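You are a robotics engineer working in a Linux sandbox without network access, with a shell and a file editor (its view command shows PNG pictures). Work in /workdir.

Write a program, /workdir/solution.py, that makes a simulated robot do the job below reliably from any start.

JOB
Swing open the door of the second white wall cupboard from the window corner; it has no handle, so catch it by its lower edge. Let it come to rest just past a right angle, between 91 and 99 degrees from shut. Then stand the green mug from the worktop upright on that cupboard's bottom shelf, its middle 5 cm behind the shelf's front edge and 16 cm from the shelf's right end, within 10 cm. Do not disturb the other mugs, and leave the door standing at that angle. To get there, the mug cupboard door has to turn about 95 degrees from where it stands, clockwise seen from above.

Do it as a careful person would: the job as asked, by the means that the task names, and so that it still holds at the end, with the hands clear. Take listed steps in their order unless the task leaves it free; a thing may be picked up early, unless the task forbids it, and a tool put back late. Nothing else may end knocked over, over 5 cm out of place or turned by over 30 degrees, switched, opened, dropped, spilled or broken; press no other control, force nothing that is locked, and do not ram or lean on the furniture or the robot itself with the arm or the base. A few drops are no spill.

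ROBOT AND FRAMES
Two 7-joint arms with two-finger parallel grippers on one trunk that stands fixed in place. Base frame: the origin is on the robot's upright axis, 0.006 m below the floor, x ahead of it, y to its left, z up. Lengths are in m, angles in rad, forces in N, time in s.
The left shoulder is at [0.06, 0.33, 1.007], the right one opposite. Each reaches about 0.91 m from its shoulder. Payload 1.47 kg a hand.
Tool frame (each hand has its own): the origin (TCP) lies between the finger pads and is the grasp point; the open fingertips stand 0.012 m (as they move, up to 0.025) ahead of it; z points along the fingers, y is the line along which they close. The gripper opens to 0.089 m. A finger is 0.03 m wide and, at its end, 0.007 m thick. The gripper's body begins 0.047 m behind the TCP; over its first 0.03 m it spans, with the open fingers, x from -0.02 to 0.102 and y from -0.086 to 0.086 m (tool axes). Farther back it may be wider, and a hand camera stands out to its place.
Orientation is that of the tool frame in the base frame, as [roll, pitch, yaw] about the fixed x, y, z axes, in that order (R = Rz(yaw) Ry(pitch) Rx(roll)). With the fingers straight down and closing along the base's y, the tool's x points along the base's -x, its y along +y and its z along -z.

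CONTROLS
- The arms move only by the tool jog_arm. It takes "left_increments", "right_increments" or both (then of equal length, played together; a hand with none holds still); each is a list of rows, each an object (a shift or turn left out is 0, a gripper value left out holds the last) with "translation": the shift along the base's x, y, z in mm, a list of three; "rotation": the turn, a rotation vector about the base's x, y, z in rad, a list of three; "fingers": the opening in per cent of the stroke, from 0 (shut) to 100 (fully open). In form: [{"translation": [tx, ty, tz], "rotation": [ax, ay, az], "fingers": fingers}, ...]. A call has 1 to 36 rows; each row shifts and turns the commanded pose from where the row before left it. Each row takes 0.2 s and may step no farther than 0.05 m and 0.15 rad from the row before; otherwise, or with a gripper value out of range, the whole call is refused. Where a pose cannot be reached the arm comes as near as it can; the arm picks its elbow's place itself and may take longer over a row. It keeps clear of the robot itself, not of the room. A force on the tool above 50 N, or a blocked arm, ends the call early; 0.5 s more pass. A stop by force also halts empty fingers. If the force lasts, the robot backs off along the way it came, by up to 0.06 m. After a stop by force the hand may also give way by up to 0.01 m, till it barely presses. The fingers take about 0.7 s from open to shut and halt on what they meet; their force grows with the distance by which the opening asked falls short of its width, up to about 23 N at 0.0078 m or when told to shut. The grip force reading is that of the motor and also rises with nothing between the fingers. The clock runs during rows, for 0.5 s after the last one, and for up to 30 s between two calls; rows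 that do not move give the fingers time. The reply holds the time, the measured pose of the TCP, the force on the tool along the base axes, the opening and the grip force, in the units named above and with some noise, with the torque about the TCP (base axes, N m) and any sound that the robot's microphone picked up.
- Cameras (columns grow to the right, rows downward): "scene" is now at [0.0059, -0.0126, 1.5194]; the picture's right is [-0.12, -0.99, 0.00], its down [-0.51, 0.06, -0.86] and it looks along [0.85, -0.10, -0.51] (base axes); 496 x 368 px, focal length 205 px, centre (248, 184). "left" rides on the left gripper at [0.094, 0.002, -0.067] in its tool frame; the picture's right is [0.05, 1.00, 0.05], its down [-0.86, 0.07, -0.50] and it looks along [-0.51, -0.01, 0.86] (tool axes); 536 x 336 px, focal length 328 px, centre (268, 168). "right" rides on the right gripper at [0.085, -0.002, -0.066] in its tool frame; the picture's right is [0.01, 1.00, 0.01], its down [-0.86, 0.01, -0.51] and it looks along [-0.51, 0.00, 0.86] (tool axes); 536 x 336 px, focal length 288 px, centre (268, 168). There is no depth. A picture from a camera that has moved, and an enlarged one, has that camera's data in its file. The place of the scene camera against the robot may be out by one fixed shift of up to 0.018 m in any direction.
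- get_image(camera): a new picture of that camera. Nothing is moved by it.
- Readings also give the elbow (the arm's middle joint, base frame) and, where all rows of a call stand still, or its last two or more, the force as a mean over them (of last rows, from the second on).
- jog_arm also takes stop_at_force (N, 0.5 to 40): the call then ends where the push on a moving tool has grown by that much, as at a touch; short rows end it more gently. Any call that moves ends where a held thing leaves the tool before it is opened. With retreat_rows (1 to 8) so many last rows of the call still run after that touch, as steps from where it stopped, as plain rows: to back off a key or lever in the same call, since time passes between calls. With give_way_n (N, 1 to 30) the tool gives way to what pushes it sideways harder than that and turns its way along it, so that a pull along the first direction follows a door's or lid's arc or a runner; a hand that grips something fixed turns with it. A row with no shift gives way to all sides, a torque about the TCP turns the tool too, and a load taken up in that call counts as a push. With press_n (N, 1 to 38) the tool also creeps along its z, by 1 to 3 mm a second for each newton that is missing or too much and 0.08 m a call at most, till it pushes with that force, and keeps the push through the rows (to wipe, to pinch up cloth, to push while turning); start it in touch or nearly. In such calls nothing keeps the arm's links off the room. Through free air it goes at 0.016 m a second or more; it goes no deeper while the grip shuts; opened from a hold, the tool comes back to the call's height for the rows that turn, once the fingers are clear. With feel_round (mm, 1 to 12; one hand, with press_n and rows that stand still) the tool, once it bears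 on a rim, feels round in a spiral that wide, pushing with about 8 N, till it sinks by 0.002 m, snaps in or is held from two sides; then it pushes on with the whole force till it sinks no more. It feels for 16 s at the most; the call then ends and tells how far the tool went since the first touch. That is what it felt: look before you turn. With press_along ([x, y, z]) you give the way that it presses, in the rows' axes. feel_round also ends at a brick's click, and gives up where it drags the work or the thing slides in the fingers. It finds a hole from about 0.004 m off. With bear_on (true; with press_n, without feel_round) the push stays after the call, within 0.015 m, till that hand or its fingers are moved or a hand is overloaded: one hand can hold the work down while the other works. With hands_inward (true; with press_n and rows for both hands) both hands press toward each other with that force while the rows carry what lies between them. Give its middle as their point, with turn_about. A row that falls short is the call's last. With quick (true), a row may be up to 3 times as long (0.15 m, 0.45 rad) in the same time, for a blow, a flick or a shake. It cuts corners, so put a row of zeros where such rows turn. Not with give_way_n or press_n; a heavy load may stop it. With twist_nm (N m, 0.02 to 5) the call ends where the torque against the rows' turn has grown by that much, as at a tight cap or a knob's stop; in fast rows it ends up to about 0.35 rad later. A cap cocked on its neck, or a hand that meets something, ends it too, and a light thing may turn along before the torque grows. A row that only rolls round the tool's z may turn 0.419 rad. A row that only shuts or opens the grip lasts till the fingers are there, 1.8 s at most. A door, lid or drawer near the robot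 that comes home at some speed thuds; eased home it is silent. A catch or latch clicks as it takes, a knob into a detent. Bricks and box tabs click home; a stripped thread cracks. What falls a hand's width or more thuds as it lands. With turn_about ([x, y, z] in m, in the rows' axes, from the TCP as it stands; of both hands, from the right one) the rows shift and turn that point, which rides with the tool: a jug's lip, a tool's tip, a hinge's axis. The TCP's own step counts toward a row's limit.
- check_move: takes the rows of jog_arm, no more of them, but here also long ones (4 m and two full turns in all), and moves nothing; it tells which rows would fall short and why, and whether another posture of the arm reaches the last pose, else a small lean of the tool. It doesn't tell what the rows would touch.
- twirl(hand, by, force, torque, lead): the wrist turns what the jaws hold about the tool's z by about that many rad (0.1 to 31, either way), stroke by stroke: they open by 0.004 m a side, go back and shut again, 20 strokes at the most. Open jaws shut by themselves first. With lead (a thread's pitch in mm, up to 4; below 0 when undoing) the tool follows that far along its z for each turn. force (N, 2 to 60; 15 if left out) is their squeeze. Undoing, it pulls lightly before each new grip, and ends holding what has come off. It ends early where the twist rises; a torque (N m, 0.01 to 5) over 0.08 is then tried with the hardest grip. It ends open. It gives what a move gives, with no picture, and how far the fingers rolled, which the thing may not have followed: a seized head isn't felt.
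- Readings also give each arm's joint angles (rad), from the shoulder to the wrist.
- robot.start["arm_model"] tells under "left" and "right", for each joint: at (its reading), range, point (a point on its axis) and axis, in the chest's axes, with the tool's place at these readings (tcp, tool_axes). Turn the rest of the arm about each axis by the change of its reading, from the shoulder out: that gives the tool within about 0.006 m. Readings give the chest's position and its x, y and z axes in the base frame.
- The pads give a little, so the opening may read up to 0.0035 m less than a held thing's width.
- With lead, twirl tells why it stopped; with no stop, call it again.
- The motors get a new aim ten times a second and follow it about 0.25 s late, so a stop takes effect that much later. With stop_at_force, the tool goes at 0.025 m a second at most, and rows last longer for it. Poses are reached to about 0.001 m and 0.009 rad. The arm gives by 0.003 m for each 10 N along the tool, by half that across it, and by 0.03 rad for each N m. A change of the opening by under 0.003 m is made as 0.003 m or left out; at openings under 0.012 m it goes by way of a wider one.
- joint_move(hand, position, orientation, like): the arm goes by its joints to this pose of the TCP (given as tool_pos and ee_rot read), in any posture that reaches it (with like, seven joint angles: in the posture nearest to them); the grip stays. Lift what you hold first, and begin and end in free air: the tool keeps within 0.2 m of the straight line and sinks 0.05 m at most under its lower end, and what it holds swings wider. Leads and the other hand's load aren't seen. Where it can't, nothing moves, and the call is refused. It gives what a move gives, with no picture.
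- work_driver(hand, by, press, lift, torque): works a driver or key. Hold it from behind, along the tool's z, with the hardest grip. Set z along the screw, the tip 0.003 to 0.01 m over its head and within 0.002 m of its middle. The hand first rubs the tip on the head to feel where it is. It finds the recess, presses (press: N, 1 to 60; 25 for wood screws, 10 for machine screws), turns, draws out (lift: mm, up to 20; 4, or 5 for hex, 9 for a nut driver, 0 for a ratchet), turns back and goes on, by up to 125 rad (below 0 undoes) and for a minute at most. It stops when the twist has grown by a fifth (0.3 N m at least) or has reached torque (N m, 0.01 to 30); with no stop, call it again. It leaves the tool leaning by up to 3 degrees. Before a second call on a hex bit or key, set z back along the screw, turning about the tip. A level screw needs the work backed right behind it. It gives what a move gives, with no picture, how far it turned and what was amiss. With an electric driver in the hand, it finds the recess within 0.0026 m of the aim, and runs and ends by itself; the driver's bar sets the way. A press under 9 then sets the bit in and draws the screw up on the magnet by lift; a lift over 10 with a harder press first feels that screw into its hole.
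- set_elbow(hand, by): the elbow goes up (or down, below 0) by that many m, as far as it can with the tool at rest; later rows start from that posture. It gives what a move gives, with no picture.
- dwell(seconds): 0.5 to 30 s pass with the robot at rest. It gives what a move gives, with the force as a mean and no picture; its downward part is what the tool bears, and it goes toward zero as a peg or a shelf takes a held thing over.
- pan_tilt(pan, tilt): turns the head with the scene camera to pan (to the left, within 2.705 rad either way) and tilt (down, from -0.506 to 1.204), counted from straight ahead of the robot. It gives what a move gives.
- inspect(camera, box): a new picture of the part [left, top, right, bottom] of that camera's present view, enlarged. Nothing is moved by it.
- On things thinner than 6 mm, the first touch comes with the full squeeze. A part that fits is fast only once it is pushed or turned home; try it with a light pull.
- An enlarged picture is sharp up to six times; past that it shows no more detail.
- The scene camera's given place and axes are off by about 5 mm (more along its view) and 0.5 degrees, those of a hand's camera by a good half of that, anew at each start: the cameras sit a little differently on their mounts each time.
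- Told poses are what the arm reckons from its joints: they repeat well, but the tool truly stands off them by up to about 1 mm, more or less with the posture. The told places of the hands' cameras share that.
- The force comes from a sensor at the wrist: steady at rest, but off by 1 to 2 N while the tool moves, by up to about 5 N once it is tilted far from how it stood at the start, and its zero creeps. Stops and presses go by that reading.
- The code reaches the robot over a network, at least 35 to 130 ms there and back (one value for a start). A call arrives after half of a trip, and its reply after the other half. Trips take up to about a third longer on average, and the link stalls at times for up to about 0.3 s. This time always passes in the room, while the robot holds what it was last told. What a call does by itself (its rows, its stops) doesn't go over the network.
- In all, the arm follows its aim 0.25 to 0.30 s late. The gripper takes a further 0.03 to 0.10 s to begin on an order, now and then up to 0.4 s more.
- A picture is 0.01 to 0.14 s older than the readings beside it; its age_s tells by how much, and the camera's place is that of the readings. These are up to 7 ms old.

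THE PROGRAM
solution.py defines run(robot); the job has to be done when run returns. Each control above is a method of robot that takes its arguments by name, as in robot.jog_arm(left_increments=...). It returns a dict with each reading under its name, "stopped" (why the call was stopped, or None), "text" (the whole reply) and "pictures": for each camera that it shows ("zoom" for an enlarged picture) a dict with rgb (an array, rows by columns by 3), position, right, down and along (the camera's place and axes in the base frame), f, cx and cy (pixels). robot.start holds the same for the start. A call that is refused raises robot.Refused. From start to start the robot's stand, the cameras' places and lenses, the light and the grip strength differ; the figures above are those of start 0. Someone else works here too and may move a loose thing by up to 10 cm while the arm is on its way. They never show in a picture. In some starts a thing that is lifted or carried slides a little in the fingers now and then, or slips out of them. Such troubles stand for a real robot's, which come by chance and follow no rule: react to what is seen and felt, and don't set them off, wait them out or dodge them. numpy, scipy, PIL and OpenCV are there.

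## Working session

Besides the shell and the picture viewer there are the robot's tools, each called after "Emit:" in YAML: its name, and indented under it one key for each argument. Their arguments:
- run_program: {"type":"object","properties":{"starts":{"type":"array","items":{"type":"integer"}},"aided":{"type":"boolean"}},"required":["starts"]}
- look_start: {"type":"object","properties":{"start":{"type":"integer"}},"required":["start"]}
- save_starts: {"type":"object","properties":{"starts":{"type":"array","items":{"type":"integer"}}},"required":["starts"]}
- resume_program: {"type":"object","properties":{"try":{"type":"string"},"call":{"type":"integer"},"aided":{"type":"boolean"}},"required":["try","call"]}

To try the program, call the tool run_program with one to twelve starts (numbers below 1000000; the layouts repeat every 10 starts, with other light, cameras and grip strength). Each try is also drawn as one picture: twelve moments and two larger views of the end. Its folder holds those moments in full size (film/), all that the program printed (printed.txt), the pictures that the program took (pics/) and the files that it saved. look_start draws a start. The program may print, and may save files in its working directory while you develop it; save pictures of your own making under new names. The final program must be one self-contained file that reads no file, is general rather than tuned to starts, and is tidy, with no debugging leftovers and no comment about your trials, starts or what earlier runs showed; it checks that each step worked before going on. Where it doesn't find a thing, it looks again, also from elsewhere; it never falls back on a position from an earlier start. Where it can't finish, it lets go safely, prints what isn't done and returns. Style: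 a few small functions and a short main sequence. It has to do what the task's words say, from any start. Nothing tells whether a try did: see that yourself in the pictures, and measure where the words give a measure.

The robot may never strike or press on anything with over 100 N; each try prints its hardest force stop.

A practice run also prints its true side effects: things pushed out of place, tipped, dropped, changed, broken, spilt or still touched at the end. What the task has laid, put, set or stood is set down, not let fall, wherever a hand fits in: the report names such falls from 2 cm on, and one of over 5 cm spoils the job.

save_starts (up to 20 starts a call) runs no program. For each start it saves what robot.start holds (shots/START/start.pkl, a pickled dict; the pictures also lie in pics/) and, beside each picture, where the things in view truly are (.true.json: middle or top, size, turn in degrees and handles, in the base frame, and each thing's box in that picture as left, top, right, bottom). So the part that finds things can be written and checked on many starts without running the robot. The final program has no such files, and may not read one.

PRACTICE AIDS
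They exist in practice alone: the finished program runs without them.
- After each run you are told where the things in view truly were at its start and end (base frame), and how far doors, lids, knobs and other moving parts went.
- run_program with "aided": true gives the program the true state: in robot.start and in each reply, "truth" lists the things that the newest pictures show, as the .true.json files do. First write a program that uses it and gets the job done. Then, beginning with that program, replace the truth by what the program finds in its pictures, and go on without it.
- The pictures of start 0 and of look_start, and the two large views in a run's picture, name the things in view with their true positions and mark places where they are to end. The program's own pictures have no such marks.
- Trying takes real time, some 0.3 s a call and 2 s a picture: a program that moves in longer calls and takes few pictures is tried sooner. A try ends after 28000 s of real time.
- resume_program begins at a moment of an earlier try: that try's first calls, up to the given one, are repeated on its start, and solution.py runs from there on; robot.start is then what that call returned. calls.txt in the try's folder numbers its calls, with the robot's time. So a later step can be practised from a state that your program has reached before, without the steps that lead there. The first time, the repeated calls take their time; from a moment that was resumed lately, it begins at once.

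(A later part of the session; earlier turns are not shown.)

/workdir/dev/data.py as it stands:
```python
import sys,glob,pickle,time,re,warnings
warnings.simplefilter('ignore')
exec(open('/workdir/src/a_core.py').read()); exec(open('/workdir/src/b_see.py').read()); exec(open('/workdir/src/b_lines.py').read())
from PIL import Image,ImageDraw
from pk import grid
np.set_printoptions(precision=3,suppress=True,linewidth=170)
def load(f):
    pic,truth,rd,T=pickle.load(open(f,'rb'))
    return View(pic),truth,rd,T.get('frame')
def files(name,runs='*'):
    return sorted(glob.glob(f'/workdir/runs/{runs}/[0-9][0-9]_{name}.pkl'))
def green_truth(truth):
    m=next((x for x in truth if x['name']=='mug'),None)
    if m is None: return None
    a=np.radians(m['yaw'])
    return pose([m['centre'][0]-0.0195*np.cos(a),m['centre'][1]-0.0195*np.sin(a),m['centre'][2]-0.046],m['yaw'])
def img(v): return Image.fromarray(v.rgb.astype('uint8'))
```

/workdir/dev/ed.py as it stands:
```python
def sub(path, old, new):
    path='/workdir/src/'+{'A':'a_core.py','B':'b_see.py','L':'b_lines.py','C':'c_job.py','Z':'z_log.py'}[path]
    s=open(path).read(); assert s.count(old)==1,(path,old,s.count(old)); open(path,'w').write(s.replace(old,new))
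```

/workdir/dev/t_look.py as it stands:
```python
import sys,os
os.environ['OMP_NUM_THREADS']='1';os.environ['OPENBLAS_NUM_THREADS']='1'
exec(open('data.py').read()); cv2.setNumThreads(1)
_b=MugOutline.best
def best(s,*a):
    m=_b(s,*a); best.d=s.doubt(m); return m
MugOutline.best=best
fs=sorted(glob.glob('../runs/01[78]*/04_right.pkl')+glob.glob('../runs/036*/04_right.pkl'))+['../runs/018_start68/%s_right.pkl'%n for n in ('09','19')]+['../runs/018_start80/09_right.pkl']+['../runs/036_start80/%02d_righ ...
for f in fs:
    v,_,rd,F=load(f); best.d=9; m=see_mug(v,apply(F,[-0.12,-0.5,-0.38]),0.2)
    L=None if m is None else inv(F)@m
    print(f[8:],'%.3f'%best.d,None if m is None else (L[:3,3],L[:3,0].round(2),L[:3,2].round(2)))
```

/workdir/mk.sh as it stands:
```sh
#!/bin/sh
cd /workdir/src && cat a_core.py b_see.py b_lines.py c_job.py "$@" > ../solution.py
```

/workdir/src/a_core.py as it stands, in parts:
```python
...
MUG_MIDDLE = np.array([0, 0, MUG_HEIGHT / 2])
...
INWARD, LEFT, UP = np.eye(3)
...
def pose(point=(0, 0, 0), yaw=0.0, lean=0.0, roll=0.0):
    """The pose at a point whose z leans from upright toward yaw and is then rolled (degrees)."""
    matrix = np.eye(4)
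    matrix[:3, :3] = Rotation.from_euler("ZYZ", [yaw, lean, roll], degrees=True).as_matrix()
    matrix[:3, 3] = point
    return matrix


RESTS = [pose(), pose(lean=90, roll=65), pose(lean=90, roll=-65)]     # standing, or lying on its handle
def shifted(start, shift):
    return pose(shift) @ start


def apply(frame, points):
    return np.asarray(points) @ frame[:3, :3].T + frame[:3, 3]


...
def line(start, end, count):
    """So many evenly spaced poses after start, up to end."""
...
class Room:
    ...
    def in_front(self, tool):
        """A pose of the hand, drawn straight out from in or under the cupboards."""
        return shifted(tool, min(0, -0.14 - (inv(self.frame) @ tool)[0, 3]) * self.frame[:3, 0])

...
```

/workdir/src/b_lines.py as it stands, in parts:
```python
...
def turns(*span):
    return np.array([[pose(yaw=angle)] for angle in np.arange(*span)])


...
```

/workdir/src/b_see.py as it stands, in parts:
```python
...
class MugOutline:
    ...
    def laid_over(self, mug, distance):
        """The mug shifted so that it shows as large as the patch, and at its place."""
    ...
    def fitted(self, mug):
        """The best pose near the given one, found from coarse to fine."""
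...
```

View /tmp/a.png

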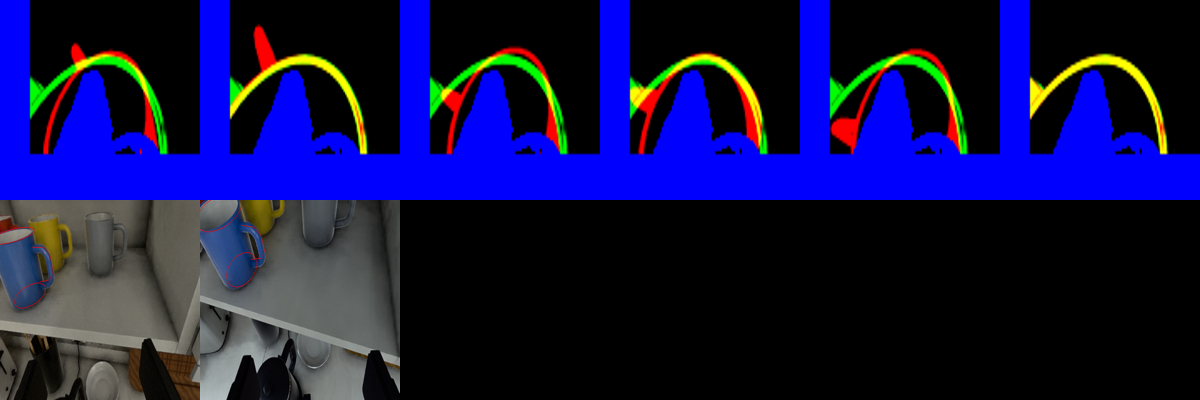

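```bash
cd /workdir/dev && python - <<'E'
from ed import sub
sub('B','''        starts = [sorted((self.laid_over(pose(yaw=yaw) @ rest, distance) for yaw in range(0, 360, 15)), key=self.doubt)[:2]
                  for rest in RESTS]
        free = min(map(self.fitted, np.concatenate(starts)), key=self.doubt)
''','''        spins = turns(0, 360, 12)[:, 0]
        starts = [sorted((self.laid_over(mug, distance) for mug in spins @ rest), key=self.doubt)[:2] for rest in RESTS]
        free = min(map(self.fitted, np.concatenate(starts)), key=self.doubt)
        free = self.fitted(min(free @ spins, key=self.doubt))
''')
E
(python t_look.py > /tmp/l.txt &  python t_mug2.py; wait); cut -c1-130 /tmp/l.txt
```

```text
hover        n23 miss0 med [-1.3 -0.6 -1.6  0.7  0.2 -1.1] sd [4.1 4.6 2.9 0.2 0.4 1. ] max [12. 19.  7.  1.  1.  5.] 0.6s
hover+glare  n23 miss0 med [-1.3 -0.6 -1.1  0.8  0.2 -0.7] sd [4.2 4.6 2.9 0.3 0.6 1.4] max [12. 19.  7.  1.  2.  4.] 0.6s
near         n20 miss0 med [-0.3 -0.1 -1.4  0.2  0.1 -0.5] sd [3.4 1.9 3.1 0.5 0.5 1.6] max [6. 4. 7. 1. 1. 5.] 0.6s
near+glare   n20 miss0 med [-0.2 -0.1 -1.7  0.1  0.1 -0.7] sd [3.5 1.9 3.1 0.6 0.7 1.9] max [6. 4. 7. 2. 2. 6.] 0.6s
round        n17 miss0 med [-0.2  0.1 -0.5  0.9  0.  -0.5] sd [3.  1.9 2.8 0.5 0.6 0.5] max [6. 4. 6. 2. 1. 2.] 0.6s
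carry2       n14 miss0 med [ 0.4 -0.4 -1.6  1.5 -0.3 -1.3] sd [2.5 1.7 2.9 0.6 0.6 0.5] max [5. 4. 6. 2. 1. 2.] 0.6s
after        n16 miss2 med [ 0.7 -0.3 -1.   0.   0.  -1.3] sd [2.7 2.3 2.7 0.3 0.4 3.9] max [ 5.  4.  6.  1.  1. 10.] 0.5s
68           n 5 miss0 med [-2.8 -0.5 -0.3 -1.1  0.2 -2.7] sd [0.2 0.3 0.2 0.2 0.1 4.1] max [ 3.  1.  1.  1.  0. 12.] 0.5s
017_start10/04_right.pkl 0.014 (array([-0.125, -0.552, -0.425]), array([ 1.  , -0.05, -0.02]), array([0.02, 0.01, 1.  ]))
017_start13/04_right.pkl 0.074 (array([-0.125, -0.549, -0.424]), array([ 1.  , -0.01, -0.02]), array([ 0.02, -0.02,  1.  ]))
017_start25/04_right.pkl 0.016 (array([-0.121, -0.554, -0.422]), array([ 1.  , -0.03, -0.02]), array([ 0.02, -0.02,  1.  ]))
017_start60/04_right.pkl 0.057 (array([-0.116, -0.559, -0.427]), array([ 1.  ,  0.  , -0.02]), array([0.02, 0.  , 1.  ]))
017_start61/04_right.pkl 0.037 (array([-0.121, -0.554, -0.423]), array([ 1. ,  0.1, -0. ]), array([ 0.01, -0.02,  1.  ]))
017_start62/04_right.pkl 0.043 (array([-0.123, -0.553, -0.419]), array([ 1.  ,  0.1 , -0.01]), array([ 0.01, -0.01,  1.  ]))
018_start10/04_right.pkl 0.060 (array([-0.123, -0.552, -0.425]), array([ 1.  , -0.08, -0.  ]), array([0.  , 0.02, 1.  ]))
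018_start13/04_right.pkl 0.081 (array([-0.125, -0.548, -0.425]), array([ 1.  , -0.02, -0.02]), array([ 0.02, -0.03,  1.  ]))
018_start61/04_right.pkl 0.037 (array([-0.121, -0.554, -0.424]), array([ 1.  ,  0.09, -0.01]), array([ 0.01, -0.02,  1.  ]))
018_start63/04_right.pkl 0.040 (array([-0.123, -0.557, -0.421]), array([ 1.  ,  0.01, -0.01]), array([0.01, 0.  , 1.  ]))
018_start64/04_right.pkl 0.150 (array([-0.108, -0.556, -0.432]), array([1.  , 0.01, 0.02]), array([-0.02, -0.02,  1.  ]))
018_start65/04_right.pkl 0.017 (array([-0.121, -0.556, -0.422]), array([ 1.  , -0.02, -0.03]), array([ 0.03, -0.02,  1.  ]))
018_start66/04_right.pkl 0.032 (array([-0.109, -0.565, -0.428]), array([1.  , 0.01, 0.  ]), array([-0.,  0.,  1.]))
018_start67/04_right.pkl 0.034 (array([-0.116, -0.558, -0.436]), array([ 1.  , -0.  , -0.02]), array([ 0.02, -0.01,  1.  ]))
018_start68/04_right.pkl 0.038 (array([-0.119, -0.557, -0.421]), array([ 0.99,  0.1 , -0.  ]), array([ 0.  , -0.02,  1.  ]))
018_start69/04_right.pkl 0.022 (array([-0.121, -0.557, -0.429]), array([ 1.  , -0.02, -0.03]), array([ 0.03, -0.02,  1.  ]))
018_start70/04_right.pkl 0.044 (array([-0.112, -0.561, -0.424]), array([1.  , 0.01, 0.01]), array([-0.01,  0.  ,  1.  ]))
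018_start80/04_right.pkl 0.084 (array([-0.118, -0.554, -0.429]), array([ 1.  ,  0.01, -0.01]), array([ 0.01, -0.01,  1.  ]))
036_start10/04_right.pkl 0.035 (array([-0.125, -0.554, -0.424]), array([ 1.  , -0.08, -0.01]), array([0.01, 0.02, 1.  ]))
036_start13/04_right.pkl 0.052 (array([-0.126, -0.552, -0.425]), array([ 1.  ,  0.  , -0.02]), array([0.02, 0.01, 1.  ]))
036_start25/04_right.pkl 0.009 (array([-0.121, -0.552, -0.421]), array([ 1.  , -0.02, -0.02]), array([ 0.02, -0.02,  1.  ]))
036_start68/04_right.pkl 0.022 (array([-0.12 , -0.558, -0.421]), array([ 0.99,  0.1 , -0.01]), array([ 0.01, -0.01,  1.  ]))
036_start69/04_right.pkl 0.012 (array([-0.12 , -0.557, -0.427]), array([ 1.  , -0.02, -0.03]), array([ 0.03, -0.  ,  1.  ]))
036_start80/04_right.pkl 0.035 (array([-0.119, -0.555, -0.429]), array([ 1.  ,  0.03, -0.02]), array([0.02, 0.01, 1.  ]))
018_start68/09_right.pkl 0.010 (array([-0.1  , -0.6  , -0.382]), array([ 0.62,  0.59, -0.52]), array([ 0.67, -0.74, -0.04]))
018_start68/19_right.pkl 0.010 (array([-0.097, -0.599, -0.389]), array([ 0.66,  0.57, -0.5 ]), array([ 0.65, -0.76, -0.  ]))
018_start80/09_right.pkl 0.010 (array([-0.068, -0.564, -0.388]), array([ 0.21,  0.82, -0.54]), array([ 0.97, -0.26, -0.02]))
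036_start80/05_right.pkl 0.326 None
036_start80/06_right.pkl 0.113 (array([-0.208, -0.519, -0.431]), array([1.  , 0.09, 0.02]), array([-0.02,  0.  ,  1.  ]))
036_start80/07_right.pkl 0.045 (array([-0.238, -0.559, -0.352]), array([-0.48,  0.16, -0.86]), array([ 0.79,  0.51, -0.35]))
036_start80/18_right.pkl 0.011 (array([-0.211, -0.517, -0.426]), array([ 0.97, -0.23, -0.02]), array([ 0.02, -0.01,  1.  ]))
036_start80/24_right.pkl 0.033 (array([-0.22 , -0.513, -0.427]), array([ 0.92, -0.38, -0.02]), array([ 0.02, -0.01,  1.  ]))
036_start80/34_right.pkl 0.021 (array([-0.223, -0.515, -0.427]), array([ 0.41, -0.91, -0.02]), array([ 0.02, -0.01,  1.  ]))
018_start69/09_right.pkl 0.039 None
018_start69/10_right.pkl 9.000 None
018_start69/11_right.pkl 0.190 (array([-0.033, -0.399, -0.496]), array([-0.51, -0.23,  0.83]), array([-0.38,  0.93,  0.02]))
018_start69/12_right.pkl 0.815 None
036_start69/06_right.pkl 0.013 (array([-0.124, -0.463, -0.422]), array([ 1.  , -0.03, -0.  ]), array([ 0.  , -0.01,  1.  ]))
```

```bash
cd /workdir/dev && python - <<'E'
from ed import sub
sub('C','''            if mug is not None:
                room.free''','''            if mug is not None and abs(apply(mug, MUG_MIDDLE)[2] - spot[2, 3]) < 0.03:
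                room.free''')
sub('C','''    lifted = shifted(mug, 0.04 * UP)
    clear = room.in_front(lifted @ hold) @ inv(hold)
''','''    lifted = shifted(mug, 0.03 * UP)
    clear = shifted(room.in_front(lifted @ hold), 0.04 * UP) @ inv(hold)
''')
sub('C','[mug, lifted, *line(lifted, clear, 2), *line(clear, before, 5)','[mug, lifted, clear, *line(clear, before, 5)')
E
cd .. && ./mk.sh z_log.py && cat dev/t_plan4.py
```

```text
import os
os.environ['OMP_NUM_THREADS']='1';os.environ['OPENBLAS_NUM_THREADS']='1'
exec(open('data.py').read()); exec(open('../src/c_job.py').read())
class FR:
    def __init__(s,rd): s.start=rd
def at(f):
    v,_,rd,F=load(f); b=Body(FR(rd)); r=Room(F); r.door=94; r.free=see_free_worktop(v,F); return b,r
def trace(arm,room,lead,way,swing_to):
    q=arm.read('joint angles')[None]; G=[]
    for k,g in enumerate([*lead,*way]):
        q,e=arm.follow(q,g[None],5); c,w,t,u=room.gaps(arm.balls(q),swing_to if k>=len(lead) else room.door)
        w[:,0]=1
        if k>=len(lead): c[:,-1]=w[:,-1]=1
        G.append(np.array([c[0],w[0],t[0]])-arm.radii)
    G=np.array(G); return ' '.join('%s %3.0f@%d/b%d'%(n,1000*G[:,i].min(),G[:,i].min(1).argmin()-len(lead),G[:,i].min(0).argmin()) for i,n in enumerate(('cup','top','thing')))
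FILES=['../runs/018_start%d/04_right.pkl'%s for s in (70,61,13,64,65,66,67,68,69)]+['../runs/017_start62/04_right.pkl']
if __name__=='__main__':
  rng=np.random.default_rng(int(sys.argv[1])); mode=sys.argv[2]
  for rep in range(int(sys.argv[3])):
    for f in FILES:
        b,r=at(f); a=b.right; r.free=at(FILES[2])[1].free if 0 else at('../runs/018_start68/09_right.pkl')[1].free
        p=np.array([-0.12,-0.557,WORKTOP])
        if mode=='moved' or (mode=='lying' and rng.random()<0.4):
            t=rng.uniform(0,6.3); p+=rng.uniform(0.04,0.1)*np.array([np.cos(t),np.sin(t),0])
        mug=pose(p,rng.normal()*10*(mode=='moved')); yaw=0
        if mode=='lying':
            t=np.radians(rng.normal(-35,35)); yaw=np.degrees(t)+rng.normal()*30
            mug=pose(p+rng.uniform(0.05,0.11)*np.array([np.cos(t),np.sin(t),0])+[0,0,0.038],yaw)@RESTS[rng.integers(1,3)]@pose(-MUG_MIDDLE)
        t0=time.time(); S,W,P=grips(r,r.frame@mug); c,k,lead=plan(a,r,W,P,r.door); h=S[k][0]
        print(f[17:19],apply(mug,MUG_MIDDLE)[:2],'yaw %4.0f'%yaw,'cost %6.1f'%c,'turn %3.0f tilt %3.0f'%(np.degrees(np.arctan2(h[1,2],h[0,2])),-np.degrees(np.arcsin(h[2,2]))),S[k][1:],trace(a,r,lead,W[k],r.door),'%.1fs'%(time.time()-t0),flush=True)
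```

Emit:
run_program:
  starts: [100,101,102,103,104,105,106,107,108,109]

```text
start 100: the program ran to its end; ended at 133 s after 61 calls; force stops 0; side effects: none; picture: runs/037_start100/film.png
truly, at the start (base frame, m): mug cupboard door middle [0.828, -0.242, 1.796], turned to 0.0 degrees (shut 0.0, open 100.0); mug middle [0.565, -0.387, 0.962], turned -40.0 degrees
truly, at the end (base frame, m): mug cupboard door middle [0.796, 0.165, 1.796], turned to 94.9 degrees (shut 0.0, open 100.0); mug middle [0.837, -0.357, 1.405], turned 29.0 degrees; teacup middle [0.779, -0.429, 1.686], turned -101.0 degrees; mug middle [0.908, -0.259, 1.405], turned -129.0 degrees; teacup middle [0.864, -0.319, 1.686], turned -89.0 degrees; mug middle [0.892, -0.457, 1.405], turned -131.0 degrees; mug middle [0.995, -0.334, 1.405], turned -128.0 degrees; kettle lid middle [0.816, -0.232, 1.131], turned to -0.0 degrees (shut 0.0, open 82.0); teacup middle [0.91, -0.483, 1.686], turned -131.0 degrees; mug middle [1.007, -0.139, 1.405], turned -130.0 degrees; teacup middle [0.99, -0.32, 1.686], turned -159.0 degrees; teacup middle [0.984, -0.144, 1.686], turned -162.0 degrees
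truly, parts that move: mug cupboard door turns from 0 (shut) to 100 (open) degrees: 0 at the start, 0 to 94.9 on the way, 94.9 at the end; kettle lid turns from 0 (shut) to 82 (open) degrees: -0 at the start, -0 to -0 on the way, -0 at the end; kettle switch turns from 0 (shut) to 14 (open) degrees: 0 at the start, 0 to 0 on the way, 0 at the end; dishwasher start button slides from 0 (shut) to 2 (open) mm: -0 at the start, -0 to -0 on the way, -0 at the end
Done: the mug stands on the shelf and the door at 95 degrees.

start 101: the program ran to its end; ended at 133 s after 61 calls; force stops 0; side effects: none; picture: runs/037_start101/film.png
truly, at the start (base frame, m): mug cupboard door middle [0.386, -0.839, 1.784], turned to 0.0 degrees (shut 0.0, open 100.0); mug middle [0.105, -0.73, 0.95], turned -90.0 degrees
truly, at the end (base frame, m): mug cupboard door middle [0.674, -0.553, 1.784], turned to 94.1 degrees (shut 0.0, open 100.0); mug middle [0.303, -0.917, 1.393], turned -18.0 degrees; teacup middle [0.228, -0.936, 1.674], turned -148.0 degrees; mug middle [0.424, -0.912, 1.393], turned -179.0 degrees; teacup middle [0.369, -0.912, 1.674], turned 137.0 degrees; mug middle [0.262, -1.027, 1.393], turned 179.0 degrees; mug middle [0.422, -1.027, 1.393], turned -178.0 degrees; mug middle [0.58, -0.911, 1.393], turned -180.0 degrees; kettle lid middle [0.386, -0.824, 1.119], turned to -0.0 degrees (shut 0.0, open 82.0); teacup middle [0.219, -1.073, 1.674], turned 142.0 degrees; teacup middle [0.556, -0.927, 1.674], turned 158.0 degrees
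truly, parts that move: mug cupboard door turns from 0 (shut) to 100 (open) degrees: 0 at the start, 0 to 94.1 on the way, 94.1 at the end; kettle lid turns from 0 (shut) to 82 (open) degrees: -0 at the start, -0 to -0 on the way, -0 at the end; kettle switch turns from 0 (shut) to 14 (open) degrees: 0 at the start, 0 to 0 on the way, 0 at the end
Done: the mug stands on the shelf and the door at 94 degrees.

start 102: the program ran to its end; ended at 137 s after 61 calls; force stops 0; side effects: none; picture: runs/037_start102/film.png
truly, at the start (base frame, m): mug cupboard door middle [0.423, -0.829, 1.797], turned to 0.0 degrees (shut 0.0, open 100.0); mug middle [0.138, -0.734, 0.964], turned -87.0 degrees
truly, at the end (base frame, m): mug cupboard door middle [0.697, -0.529, 1.797], turned to 94.4 degrees (shut 0.0, open 100.0); mug middle [0.338, -0.916, 1.407], turned -44.0 degrees; teacup middle [0.311, -0.91, 1.688], turned -178.0 degrees; mug middle [0.465, -0.899, 1.407], turned -176.0 degrees; teacup middle [0.448, -0.887, 1.688], turned 169.0 degrees; mug middle [0.309, -1.022, 1.407], turned -178.0 degrees; teacup middle [0.278, -1.018, 1.688], turned 179.0 degrees; mug middle [0.469, -1.014, 1.407], turned -175.0 degrees; mug middle [0.62, -0.89, 1.407], turned -177.0 degrees; teacup middle [0.411, -1.019, 1.688], turned 128.0 degrees; teacup middle [0.596, -0.899, 1.688], turned -164.0 degrees; kettle lid middle [0.422, -0.814, 1.133], turned to -0.0 degrees (shut 0.0, open 82.0)
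truly, parts that move: mug cupboard door turns from 0 (shut) to 100 (open) degrees: 0 at the start, 0 to 94.4 on the way, 94.4 at the end; kettle lid turns from 0 (shut) to 82 (open) degrees: -0 at the start, -0 to -0 on the way, -0 at the end; dishwasher program dial turns from 0 (shut) to 240 (open) degrees: 0 at the start, 0 to 0 on the way, 0 at the end; kettle switch turns from 0 (shut) to 14 (open) degrees: 0 at the start, 0 to 0 on the way, 0 at the end
Done: the mug stands on the shelf and the door at 94 degrees.

start 103: the program ran to its end; ended at 137 s after 61 calls; force stops 0; side effects: none; picture: runs/037_start103/film.png
truly, at the start (base frame, m): mug cupboard door middle [0.812, -0.327, 1.794], turned to 0.0 degrees (shut 0.0, open 100.0); mug middle [0.534, -0.444, 0.96], turned -46.0 degrees
truly, at the end (base frame, m): mug cupboard door middle [0.824, 0.083, 1.794], turned to 95.3 degrees (shut 0.0, open 100.0); mug middle [0.804, -0.438, 1.403], turned 37.0 degrees; teacup middle [0.726, -0.489, 1.684], turned -155.0 degrees; mug middle [0.889, -0.353, 1.403], turned -135.0 degrees; mug middle [0.853, -0.548, 1.403], turned -137.0 degrees; teacup middle [0.882, -0.38, 1.684], turned -126.0 degrees; mug middle [0.968, -0.436, 1.403], turned -134.0 degrees; kettle lid middle [0.801, -0.316, 1.129], turned to -0.0 degrees (shut 0.0, open 82.0); teacup middle [0.914, -0.528, 1.684], turned -99.0 degrees; mug middle [1.0, -0.244, 1.403], turned -136.0 degrees; teacup middle [0.989, -0.251, 1.684], turned -150.0 degrees
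truly, parts that move: mug cupboard door turns from 0 (shut) to 100 (open) degrees: 0 at the start, 0 to 95.3 on the way, 95.3 at the end; kettle lid turns from 0 (shut) to 82 (open) degrees: -0 at the start, -0 to -0 on the way, -0 at the end; kettle switch turns from 0 (shut) to 14 (open) degrees: 0 at the start, 0 to 0 on the way, 0 at the end; dishwasher start button slides from 0 (shut) to 2 (open) mm: -0 at the start, -0 to -0 on the way, -0 at the end
Done: the mug stands on the shelf and the door at 94 degrees.

start 104: the program ran to its end; ended at 136 s after 61 calls; force stops 0; side effects: none; picture: runs/037_start104/film.png
truly, at the start (base frame, m): mug cupboard door middle [0.441, -0.833, 1.792], turned to 0.0 degrees (shut 0.0, open 100.0); mug middle [0.154, -0.742, 0.958], turned -86.0 degrees
truly, at the end (base frame, m): mug cupboard door middle [0.712, -0.529, 1.792], turned to 94.5 degrees (shut 0.0, open 100.0); mug middle [0.358, -0.918, 1.401], turned -31.0 degrees; teacup middle [0.287, -0.912, 1.682], turned -165.0 degrees; mug middle [0.484, -0.902, 1.401], turned -175.0 degrees; teacup middle [0.474, -0.904, 1.682], turned -178.0 degrees; mug middle [0.33, -1.028, 1.401], turned -177.0 degrees; mug middle [0.49, -1.017, 1.401], turned -175.0 degrees; mug middle [0.639, -0.891, 1.401], turned -176.0 degrees; teacup middle [0.468, -1.021, 1.682], turned 129.0 degrees; kettle lid middle [0.44, -0.817, 1.127], turned to -0.0 degrees (shut 0.0, open 82.0); teacup middle [0.637, -0.894, 1.682], turned -174.0 degrees
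truly, parts that move: mug cupboard door turns from 0 (shut) to 100 (open) degrees: 0 at the start, 0 to 94.5 on the way, 94.5 at the end; kettle lid turns from 0 (shut) to 82 (open) degrees: -0 at the start, -0 to -0 on the way, -0 at the end; kettle switch turns from 0 (shut) to 14 (open) degrees: 0 at the start, 0 to 0 on the way, 0 at the end
Done: the mug stands on the shelf and the door at 94 degrees.

start 105: the program ran to its end; ended at 129 s after 61 calls; force stops 0; side effects: none; picture: runs/037_start105/film.png
truly, at the start (base frame, m): mug cupboard door middle [0.43, -0.728, 1.781], turned to 0.0 degrees (shut 0.0, open 100.0); mug middle [0.141, -0.643, 0.947], turned -85.0 degrees; kettle lid middle [0.428, -0.713, 1.116], turned to -0.0 degrees (shut 0.0, open 82.0)
truly, at the end (base frame, m): mug cupboard door middle [0.695, -0.419, 1.781], turned to 94.7 degrees (shut 0.0, open 100.0); mug middle [0.35, -0.816, 1.39], turned -29.0 degrees; teacup middle [0.272, -0.817, 1.671], turned -149.0 degrees; mug middle [0.474, -0.797, 1.39], turned -174.0 degrees; teacup middle [0.449, -0.8, 1.671], turned 163.0 degrees; mug middle [0.322, -0.925, 1.39], turned -176.0 degrees; mug middle [0.482, -0.912, 1.39], turned -173.0 degrees; mug middle [0.629, -0.783, 1.39], turned -175.0 degrees; teacup middle [0.603, -0.786, 1.671], turned -157.0 degrees; teacup middle [0.379, -0.944, 1.671], turned -148.0 degrees; kettle lid middle [0.428, -0.713, 1.116], turned to -0.0 degrees (shut 0.0, open 82.0)
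truly, parts that move: mug cupboard door turns from 0 (shut) to 100 (open) degrees: 0 at the start, 0 to 94.7 on the way, 94.7 at the end; kettle lid turns from 0 (shut) to 82 (open) degrees: -0 at the start, -0 to -0 on the way, -0 at the end; dishwasher program dial turns from 0 (shut) to 240 (open) degrees: 0 at the start, 0 to 0 on the way, 0 at the end; kettle switch turns from 0 (shut) to 14 (open) degrees: 0 at the start, 0 to 0 on the way, 0 at the end
Done: the mug stands on the shelf and the door at 94 degrees.

start 106: the program ran to its end; ended at 144 s after 61 calls; force stops 0; side effects: none; picture: runs/037_start106/film.png
truly, at the start (base frame, m): mug cupboard door middle [0.767, -0.417, 1.786], turned to 0.0 degrees (shut 0.0, open 100.0); mug middle [0.481, -0.509, 0.952], turned -51.0 degrees
truly, at the end (base frame, m): mug cupboard door middle [0.813, -0.011, 1.786], turned to 94.9 degrees (shut 0.0, open 100.0); mug middle [0.72, -0.567, 1.395], turned -10.0 degrees; teacup middle [0.685, -0.564, 1.676], turned -172.0 degrees; mug middle [0.842, -0.449, 1.395], turned -140.0 degrees; teacup middle [0.832, -0.491, 1.676], turned -115.0 degrees; mug middle [0.789, -0.64, 1.395], turned -142.0 degrees; mug middle [0.914, -0.539, 1.395], turned -139.0 degrees; teacup middle [0.807, -0.677, 1.676], turned -103.0 degrees; kettle lid middle [0.757, -0.405, 1.121], turned to -0.0 degrees (shut 0.0, open 82.0); mug middle [0.963, -0.35, 1.395], turned -141.0 degrees; teacup middle [0.94, -0.361, 1.676], turned -135.0 degrees; teacup middle [0.91, -0.572, 1.676], turned -119.0 degrees
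truly, parts that move: mug cupboard door turns from 0 (shut) to 100 (open) degrees: 0 at the start, 0 to 94.9 on the way, 94.9 at the end; kettle switch turns from 0 (shut) to 14 (open) degrees: 0 at the start, 0 to 0 on the way, 0 at the end; kettle lid turns from 0 (shut) to 82 (open) degrees: -0 at the start, -0 to -0 on the way, -0 at the end; dishwasher program dial turns from 0 (shut) to 240 (open) degrees: 0 at the start, 0 to 0 on the way, 0 at the end; dishwasher power button slides from 0 (shut) to 2 (open) mm: -0 at the start, -0 to -0 on the way, -0 at the end
Done: the mug stands on the shelf and the door at 94 degrees.

start 107: the program ran to its end; ended at 129 s after 61 calls; force stops 0; side effects: none; picture: runs/037_start107/film.png
truly, at the start (base frame, m): mug cupboard door middle [0.39, -0.798, 1.793], turned to 0.0 degrees (shut 0.0, open 100.0); mug middle [0.102, -0.712, 0.96], turned -85.0 degrees
truly, at the end (base frame, m): mug cupboard door middle [0.657, -0.49, 1.793], turned to 94.6 degrees (shut 0.0, open 100.0); mug middle [0.313, -0.882, 1.403], turned -15.0 degrees; teacup middle [0.232, -0.905, 1.684], turned -136.0 degrees; mug middle [0.434, -0.867, 1.403], turned -174.0 degrees; teacup middle [0.406, -0.887, 1.684], turned -138.0 degrees; mug middle [0.281, -0.995, 1.403], turned -176.0 degrees; teacup middle [0.306, -0.995, 1.684], turned -135.0 degrees; mug middle [0.441, -0.982, 1.403], turned -174.0 degrees; mug middle [0.589, -0.854, 1.403], turned -175.0 degrees; teacup middle [0.557, -0.871, 1.684], turned 172.0 degrees; kettle lid middle [0.389, -0.783, 1.129], turned to -0.0 degrees (shut 0.0, open 82.0)
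truly, parts that move: mug cupboard door turns from 0 (shut) to 100 (open) degrees: 0 at the start, 0 to 94.6 on the way, 94.6 at the end; dishwasher program dial turns from 0 (shut) to 240 (open) degrees: 0 at the start, 0 to 0 on the way, 0 at the end; kettle lid turns from 0 (shut) to 82 (open) degrees: -0 at the start, -0 to -0 on the way, -0 at the end; kettle switch turns from 0 (shut) to 14 (open) degrees: 0 at the start, 0 to 0 on the way, 0 at the end
Done: the mug stands on the shelf and the door at 95 degrees.

start 108: the program ran to its end; ended at 135 s after 61 calls; force stops 0; side effects: none; picture: runs/037_start108/film.png
truly, at the start (base frame, m): mug cupboard door middle [0.523, -0.748, 1.796], turned to 0.0 degrees (shut 0.0, open 100.0); mug middle [0.235, -0.661, 0.963], turned -85.0 degrees
truly, at the end (base frame, m): mug cupboard door middle [0.79, -0.44, 1.796], turned to 94.7 degrees (shut 0.0, open 100.0); mug middle [0.449, -0.828, 1.406], turned -28.0 degrees; mug middle [0.567, -0.817, 1.406], turned -174.0 degrees; teacup middle [0.372, -0.839, 1.686], turned -162.0 degrees; teacup middle [0.557, -0.819, 1.686], turned -177.0 degrees; mug middle [0.414, -0.944, 1.406], turned -176.0 degrees; mug middle [0.574, -0.932, 1.406], turned -174.0 degrees; teacup middle [0.534, -0.918, 1.686], turned 139.0 degrees; mug middle [0.722, -0.803, 1.406], turned -175.0 degrees; teacup middle [0.398, -0.965, 1.686], turned -130.0 degrees; kettle lid middle [0.522, -0.732, 1.131], turned to -0.0 degrees (shut 0.0, open 82.0); teacup middle [0.707, -0.818, 1.686], turned 178.0 degrees
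truly, parts that move: mug cupboard door turns from 0 (shut) to 100 (open) degrees: 0 at the start, 0 to 94.7 on the way, 94.7 at the end; kettle lid turns from 0 (shut) to 82 (open) degrees: -0 at the start, -0 to -0 on the way, -0 at the end; kettle switch turns from 0 (shut) to 14 (open) degrees: 0 at the start, 0 to 0 on the way, 0 at the end
Done: the mug stands on the shelf and the door at 94 degrees.

start 109: the program ran to its end; ended at 133 s after 61 calls; force stops 0; side effects: none; picture: runs/037_start109/film.png
truly, at the start (base frame, m): mug cupboard door middle [0.347, -0.799, 1.796], turned to 0.0 degrees (shut 0.0, open 100.0); mug middle [0.065, -0.694, 0.962], turned -89.0 degrees
truly, at the end (base frame, m): mug cupboard door middle [0.631, -0.508, 1.796], turned to 94.4 degrees (shut 0.0, open 100.0); mug middle [0.263, -0.882, 1.405], turned -32.0 degrees; mug middle [0.386, -0.87, 1.405], turned -178.0 degrees; teacup middle [0.185, -0.897, 1.686], turned 159.0 degrees; teacup middle [0.346, -0.884, 1.686], turned -133.0 degrees; mug middle [0.226, -0.988, 1.405], turned -180.0 degrees; mug middle [0.386, -0.986, 1.405], turned -177.0 degrees; mug middle [0.542, -0.867, 1.405], turned -179.0 degrees; teacup middle [0.518, -0.864, 1.686], turned 170.0 degrees; kettle lid middle [0.346, -0.783, 1.131], turned to -0.0 degrees (shut 0.0, open 82.0); teacup middle [0.203, -1.035, 1.686], turned 140.0 degrees; teacup middle [0.374, -1.016, 1.686], turned -178.0 degrees
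truly, parts that move: mug cupboard door turns from 0 (shut) to 100 (open) degrees: 0 at the start, 0 to 94.4 on the way, 94.4 at the end; kettle lid turns from 0 (shut) to 82 (open) degrees: -0 at the start, -0 to -0 on the way, -0 at the end; dishwasher power button slides from 0 (shut) to 2 (open) mm: -0 at the start, -0 to -0 on the way, -0 at the end; kettle switch turns from 0 (shut) to 14 (open) degrees: 0 at the start, 0 to 0 on the way, 0 at the end
Done: the mug stands on the shelf and the door at 94 degrees.
```

```bash
cd /workdir/runs && for s in 037_start10?; do echo $s; grep -E "pic 4'|take_mug|pic 17|pic 16|SHORT|touch" $s/log.txt | cut -c1-170; done; cat 037_start100/log.txt | cut -c1-170
```

```text
037_start100
  39.5 touch True [-0.     0.001  0.007]
  76.2 see_mug ('pic 4', '[-0.124 -0.557 -0.425] x[ 1.    0.01 -0.02] z[0.02 0.   1.  ]')
  97.3 take_mug ('hold', array([ 0.76, -0.64, -0.09]), 'width', 0.0787, 'in', '[ 0.076 -0.379  0.083] x[0.08 0.04 1.  ] z[ 0.88  0.47 -0.09]')
 122.5 see_mug ('pic 16', '[ 0.077 -0.378  0.048] x[ 0.37  0.93 -0.  ] z[ 0.01 -0.    1.  ]')
 127.2 touch True [-0.001  0.002  0.002]
 131.5 see_mug ('pic 17', '[ 0.078 -0.379  0.02 ] x[ 0.37  0.93 -0.01] z[0.01 0.01 1.  ]')
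037_start101
  41.0 touch True [ 0.001 -0.001  0.008]
  75.3 see_mug ('pic 4', '[-0.124 -0.555 -0.424] x[ 0.99  0.1  -0.02] z[ 0.02 -0.01  1.  ]')
  97.7 take_mug ('hold', array([ 0.53, -0.76, -0.37]), 'width', 0.078, 'in', '[ 0.076 -0.378  0.084] x[0.36 0.1  0.93] z[ 0.9   0.24 -0.37]')
 122.4 see_mug ('pic 16', '[ 0.078 -0.38   0.048] x[ 0.34  0.94 -0.03] z[0.   0.03 1.  ]')
 127.0 touch True [-0.     0.     0.002]
 131.2 see_mug ('pic 17', '[ 0.079 -0.378  0.017] x[ 0.34  0.94 -0.01] z[0.01 0.01 1.  ]')
037_start102
  39.7 touch True [0.    0.    0.015]
  76.1 see_mug ('pic 4', '[-0.12  -0.555 -0.426] x[ 1.   -0.01 -0.03] z[ 0.03 -0.    1.  ]')
 101.0 take_mug ('hold', array([ 0.71, -0.6 , -0.37]), 'width', 0.0789, 'in', '[ 0.076 -0.378  0.084] x[0.37 0.   0.93] z[ 0.93  0.   -0.37]')
 126.0 see_mug ('pic 16', '[ 0.077 -0.378  0.046] x[ 0.72  0.69 -0.01] z[ 0.02 -0.    1.  ]')
 130.5 touch True [-0.    -0.     0.003]
 134.9 see_mug ('pic 17', '[ 0.077 -0.378  0.02 ] x[ 0.77  0.64 -0.01] z[0.   0.01 1.  ]')
037_start103
  40.4 touch True [0.    0.    0.013]
  75.5 see_mug ('pic 4', '[-0.121 -0.558 -0.425] x[ 1.    0.02 -0.01] z[0.01 0.02 1.  ]')
 101.4 take_mug ('hold', array([ 0.57, -0.82, -0.09]), 'width', 0.0784, 'in', '[ 0.076 -0.379  0.083] x[0.08 0.04 1.  ] z[ 0.88  0.47 -0.09]')
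 126.5 see_mug ('pic 16', '[ 0.078 -0.38   0.047] x[ 0.17  0.99 -0.01] z[0.   0.01 1.  ]')
 131.2 touch True [-0.001  0.001  0.003]
 135.3 see_mug ('pic 17', '[ 0.078 -0.377  0.02 ] x[ 0.12  0.99 -0.01] z[0.01 0.01 1.  ]')
037_start104
  40.0 touch True [0.    0.    0.004]
  77.1 see_mug ('pic 4', '[-0.118 -0.553 -0.428] x[ 1.   -0.01 -0.02] z[ 0.02 -0.01  1.  ]')
  99.4 take_mug ('hold', array([ 0.53, -0.76, -0.37]), 'width', 0.0781, 'in', '[ 0.076 -0.378  0.084] x[0.37 0.   0.93] z[ 0.93  0.   -0.37]')
 124.8 see_mug ('pic 16', '[ 0.078 -0.379  0.048] x[ 0.57  0.82 -0.01] z[-0.    0.01  1.  ]')
 129.7 touch True [0.    0.001 0.   ]
 134.1 see_mug ('pic 17', '[ 0.078 -0.378  0.018] x[ 0.57  0.82 -0.01] z[0.   0.01 1.  ]')
037_start105
  39.1 touch True [-0.    -0.     0.003]
  73.2 see_mug ('pic 4', '[-0.12  -0.556 -0.424] x[ 1.    0.1  -0.02] z[ 0.02 -0.02  1.  ]')
  94.4 take_mug ('hold', array([ 0.53, -0.76, -0.37]), 'width', 0.078, 'in', '[ 0.076 -0.378  0.084] x[0.37 0.   0.93] z[ 0.93  0.   -0.37]')
 118.6 see_mug ('pic 16', '[ 0.077 -0.38   0.048] x[ 0.58  0.82 -0.02] z[0.01 0.01 1.  ]')
 123.1 touch True [-0.001  0.001  0.001]
 127.3 see_mug ('pic 17', '[ 0.078 -0.38   0.019] x[ 0.57  0.82 -0.01] z[0.01 0.01 1.  ]')
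037_start106
  40.5 touch True [-0.001  0.001  0.017]
  78.4 see_mug ('pic 4', '[-0.124 -0.554 -0.425] x[ 1.    0.01 -0.03] z[0.03 0.   1.  ]')
 108.0 take_mug ('hold', array([ 0.75, -0.63, -0.22]), 'width', 0.0789, 'in', '[ 0.076 -0.418  0.083] x[0.22 0.   0.97] z[ 0.97  0.   -0.22]')
 132.8 see_mug ('pic 16', '[ 0.079 -0.417  0.047] x[0.76 0.65 0.01] z[-0.   -0.01  1.  ]')
 137.6 touch True [-0.001 -0.     0.002]
 141.9 see_mug ('pic 17', '[ 0.076 -0.417  0.021] x[ 0.77  0.64 -0.  ] z[ 0. -0.  1.]')
037_start107
  41.0 touch True [-0.     0.     0.013]
  73.3 see_mug ('pic 4', '[-0.122 -0.554 -0.427] x[ 1.   -0.02 -0.02] z[ 0.02 -0.02  1.  ]')
  94.9 take_mug ('hold', array([ 0.53, -0.76, -0.37]), 'width', 0.0785, 'in', '[ 0.076 -0.378  0.084] x[0.36 0.1  0.93] z[ 0.9   0.24 -0.37]')
 118.8 see_mug ('pic 16', '[ 0.077 -0.38   0.048] x[ 0.34  0.94 -0.02] z[0.   0.02 1.  ]')
 123.3 touch True [-0.001  0.001  0.002]
 127.4 see_mug ('pic 17', '[ 0.077 -0.379  0.018] x[ 0.34  0.94 -0.01] z[0.01 0.01 1.  ]')
037_start108
  39.3 touch True [0.001 0.    0.007]
  74.0 see_mug ('pic 4', '[-0.115 -0.562 -0.43 ] x[ 1.   -0.02 -0.02] z[ 0.02 -0.    1.  ]')
  97.5 take_mug ('hold', array([ 0.53, -0.76, -0.37]), 'width', 0.0777, 'in', '[ 0.076 -0.378  0.084] x[0.37 0.   0.93] z[ 0.93  0.   -0.37]')
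 123.1 see_mug ('pic 16', '[ 0.077 -0.378  0.048] x[0.58 0.82 0.  ] z[ 0. -0.  1.]')
 128.2 touch True [-0.     0.001 -0.002]
 132.5 see_mug ('pic 17', '[ 0.077 -0.379  0.017] x[ 0.57  0.82 -0.01] z[0.   0.01 1.  ]')
037_start109
  39.6 touch True [0.    0.    0.007]
  76.9 see_mug ('pic 4', '[-0.121 -0.557 -0.42 ] x[ 1.    0.09 -0.  ] z[ 0. -0.  1.]')
  98.0 take_mug ('hold', array([ 0.53, -0.76, -0.37]), 'width', 0.078, 'in', '[ 0.076 -0.378  0.084] x[0.37 0.   0.93] z[ 0.93  0.   -0.37]')
 122.7 see_mug ('pic 16', '[ 0.079 -0.38   0.048] x[ 0.58  0.82 -0.  ] z[-0.02  0.02  1.  ]')
 127.0 touch True [-0.001  0.001  0.004]
 131.2 see_mug ('pic 17', '[ 0.081 -0.38   0.021] x[ 0.57  0.82 -0.  ] z[-0.    0.01  1.  ]')
   1.5 see_cupboard (array([ 0.984, -0.016,  1.335]), -39.69)
   1.5 find_cupboard 
   1.5 plan ('right', 13.5, 6)
   1.5 plan ('left', 1058.5, 24)
   7.5 plan ('right', 13.5, 2)
  12.5    rest [12.9] [ 0.742 -0.951 -0.805  2.012 -0.056  1.635 -1.916]
  15.2    rest [12.7] [ 0.442 -0.988 -0.962  2.21   0.421  1.449 -1.274]
  17.8    rest [12.5] [ 0.15  -0.99  -0.864  2.337  0.897  1.375 -0.501]
  20.4    rest [12.3] [-0.033 -0.958 -0.564  2.442  1.375  1.103  0.33 ]
  23.0    rest [12.1] [ 0.075 -0.66  -0.396  2.442  2.061  0.74   0.834]
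  39.5 STOP stopped in row 32 (right hand): the force on the tool changed by as much as was asked; the commanded pose now  [ 1.6  1.5 -1.1]
  39.5 touch True [-0.     0.001  0.007]
  39.5 see_corner ((array([ 0.984, -0.016,  1.34 ]), -39.69), (array([ 0.999, -0.024,  1.34 ]), -39.59))
  62.7 swung [-0.48  -0.023 -0.124] x[-0.12  0.49 -0.86] z[-0.21  0.84  0.5 ] [-0.743 -0.155 -0.111] x[-0.77 -0.64  0.  ] z[ 0. -0. -1.]
  64.0 see_door 95.0
  65.6 plan ('right', 1.4, 5)
  68.9    rest [0.5] [ 0.848  0.264 -0.304  1.632  2.25   1.012  0.332]
  70.6    rest [0.4] [ 0.822 -0.161 -0.326  1.953  1.658  0.859  0.08 ]
  73.0    rest [0.2] [ 0.688 -0.545 -0.232  2.262  1.035  0.606  0.003]
  74.6    rest [0.1] [ 0.305 -0.845 -0.059  2.517  0.536  0.538 -0.03 ]
  76.2    rest [0.] [-0.079 -1.152  0.044  2.728  0.162  0.524 -0.141]
  76.2 see_mug ('pic 4', '[-0.124 -0.557 -0.425] x[ 1.    0.01 -0.02] z[0.02 0.   1.  ]')
  76.2 plan ('right', 19.9, 22)
  80.5    rest [19.2] [ 0.056 -0.443 -0.031  2.063  0.176  0.895 -0.162]
  82.2    rest [18.9] [ 0.08   0.047  0.216  1.611 -0.367  1.183  0.325]
  83.8    rest [18.8] [ 0.377  0.316  0.257  1.407 -0.892  1.566  0.925]
  85.5    rest [18.6] [ 0.541  0.379  0.182  1.557 -1.133  1.784  1.573]
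  87.1    rest [8.8] [ 0.56   0.328  0.091  1.908 -1.222  1.869  2.3  ]
  87.9 see_mug ('pic 5', '[-0.123 -0.553 -0.422] x[ 1.   -0.04 -0.  ] z[ 0.   -0.01  1.  ]')
  91.4 see_mug ('pic 6', '[-0.123 -0.553 -0.422] x[ 1.   -0.04  0.  ] z[-0. -0.  1.]')
  95.2 see_mug ('pic 7', '[-0.123 -0.553 -0.423] x[ 1.   -0.04 -0.  ] z[ 0. -0.  1.]')
  95.2 close_in True
  97.3 take_mug ('hold', array([ 0.76, -0.64, -0.09]), 'width', 0.0787, 'in', '[ 0.076 -0.379  0.083] x[0.08 0.04 1.  ] z[ 0.88  0.47 -0.09]')
  98.3 see_mug ('pic 8', '[-0.122 -0.553 -0.392] x[ 1.    0.   -0.01] z[0.01 0.   1.  ]')
 100.1 see_mug ('pic 9', '[-0.139 -0.553 -0.353] x[ 1.   -0.03  0.01] z[-0.01 -0.    1.  ]')
 102.2 see_mug ('pic 10', '[-0.135 -0.527 -0.272] x[ 0.98  0.21 -0.  ] z[ 0.   -0.01  1.  ]')
 104.5 see_mug ('pic 11', '[-0.131 -0.502 -0.193] x[0.9  0.44 0.01] z[-0.   -0.01  1.  ]')
 106.8 see_mug ('pic 12', '[-0.129 -0.476 -0.112] x[0.77 0.64 0.  ] z[-0.   -0.01  1.  ]')
 109.2 see_mug ('pic 13', '[-0.124 -0.452 -0.032] x[0.58 0.81 0.01] z[-0. -0.  1.]')
 111.6 see_mug ('pic 14', '[-0.123 -0.426  0.048] x[ 0.38  0.93 -0.  ] z[-0.  0.  1.]')
 117.1 see_mug ('pic 15', '[-0.021 -0.403  0.049] x[ 0.37  0.93 -0.  ] z[-0.  0.  1.]')
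 122.5 see_mug ('pic 16', '[ 0.077 -0.378  0.048] x[ 0.37  0.93 -0.  ] z[ 0.01 -0.    1.  ]')
 127.2 STOP stopped in row 17 (right hand): the force on the tool changed by as much as was asked; the commanded pose now  [0.4 0.4 0.1]
 127.2 touch True [-0.001  0.002  0.002]
 131.5 let_go [-0.142 -0.423  0.142] x[0.07 0.02 1.  ] z[ 0.9   0.44 -0.07]
 131.5 carry [-0.142 -0.423  0.142] x[0.07 0.02 1.  ] z[ 0.9   0.44 -0.07]
 131.5 see_mug ('pic 17', '[ 0.078 -0.379  0.02 ] x[ 0.37  0.93 -0.01] z[0.01 0.01 1.  ]')
 133.3 see_door 95.0
```

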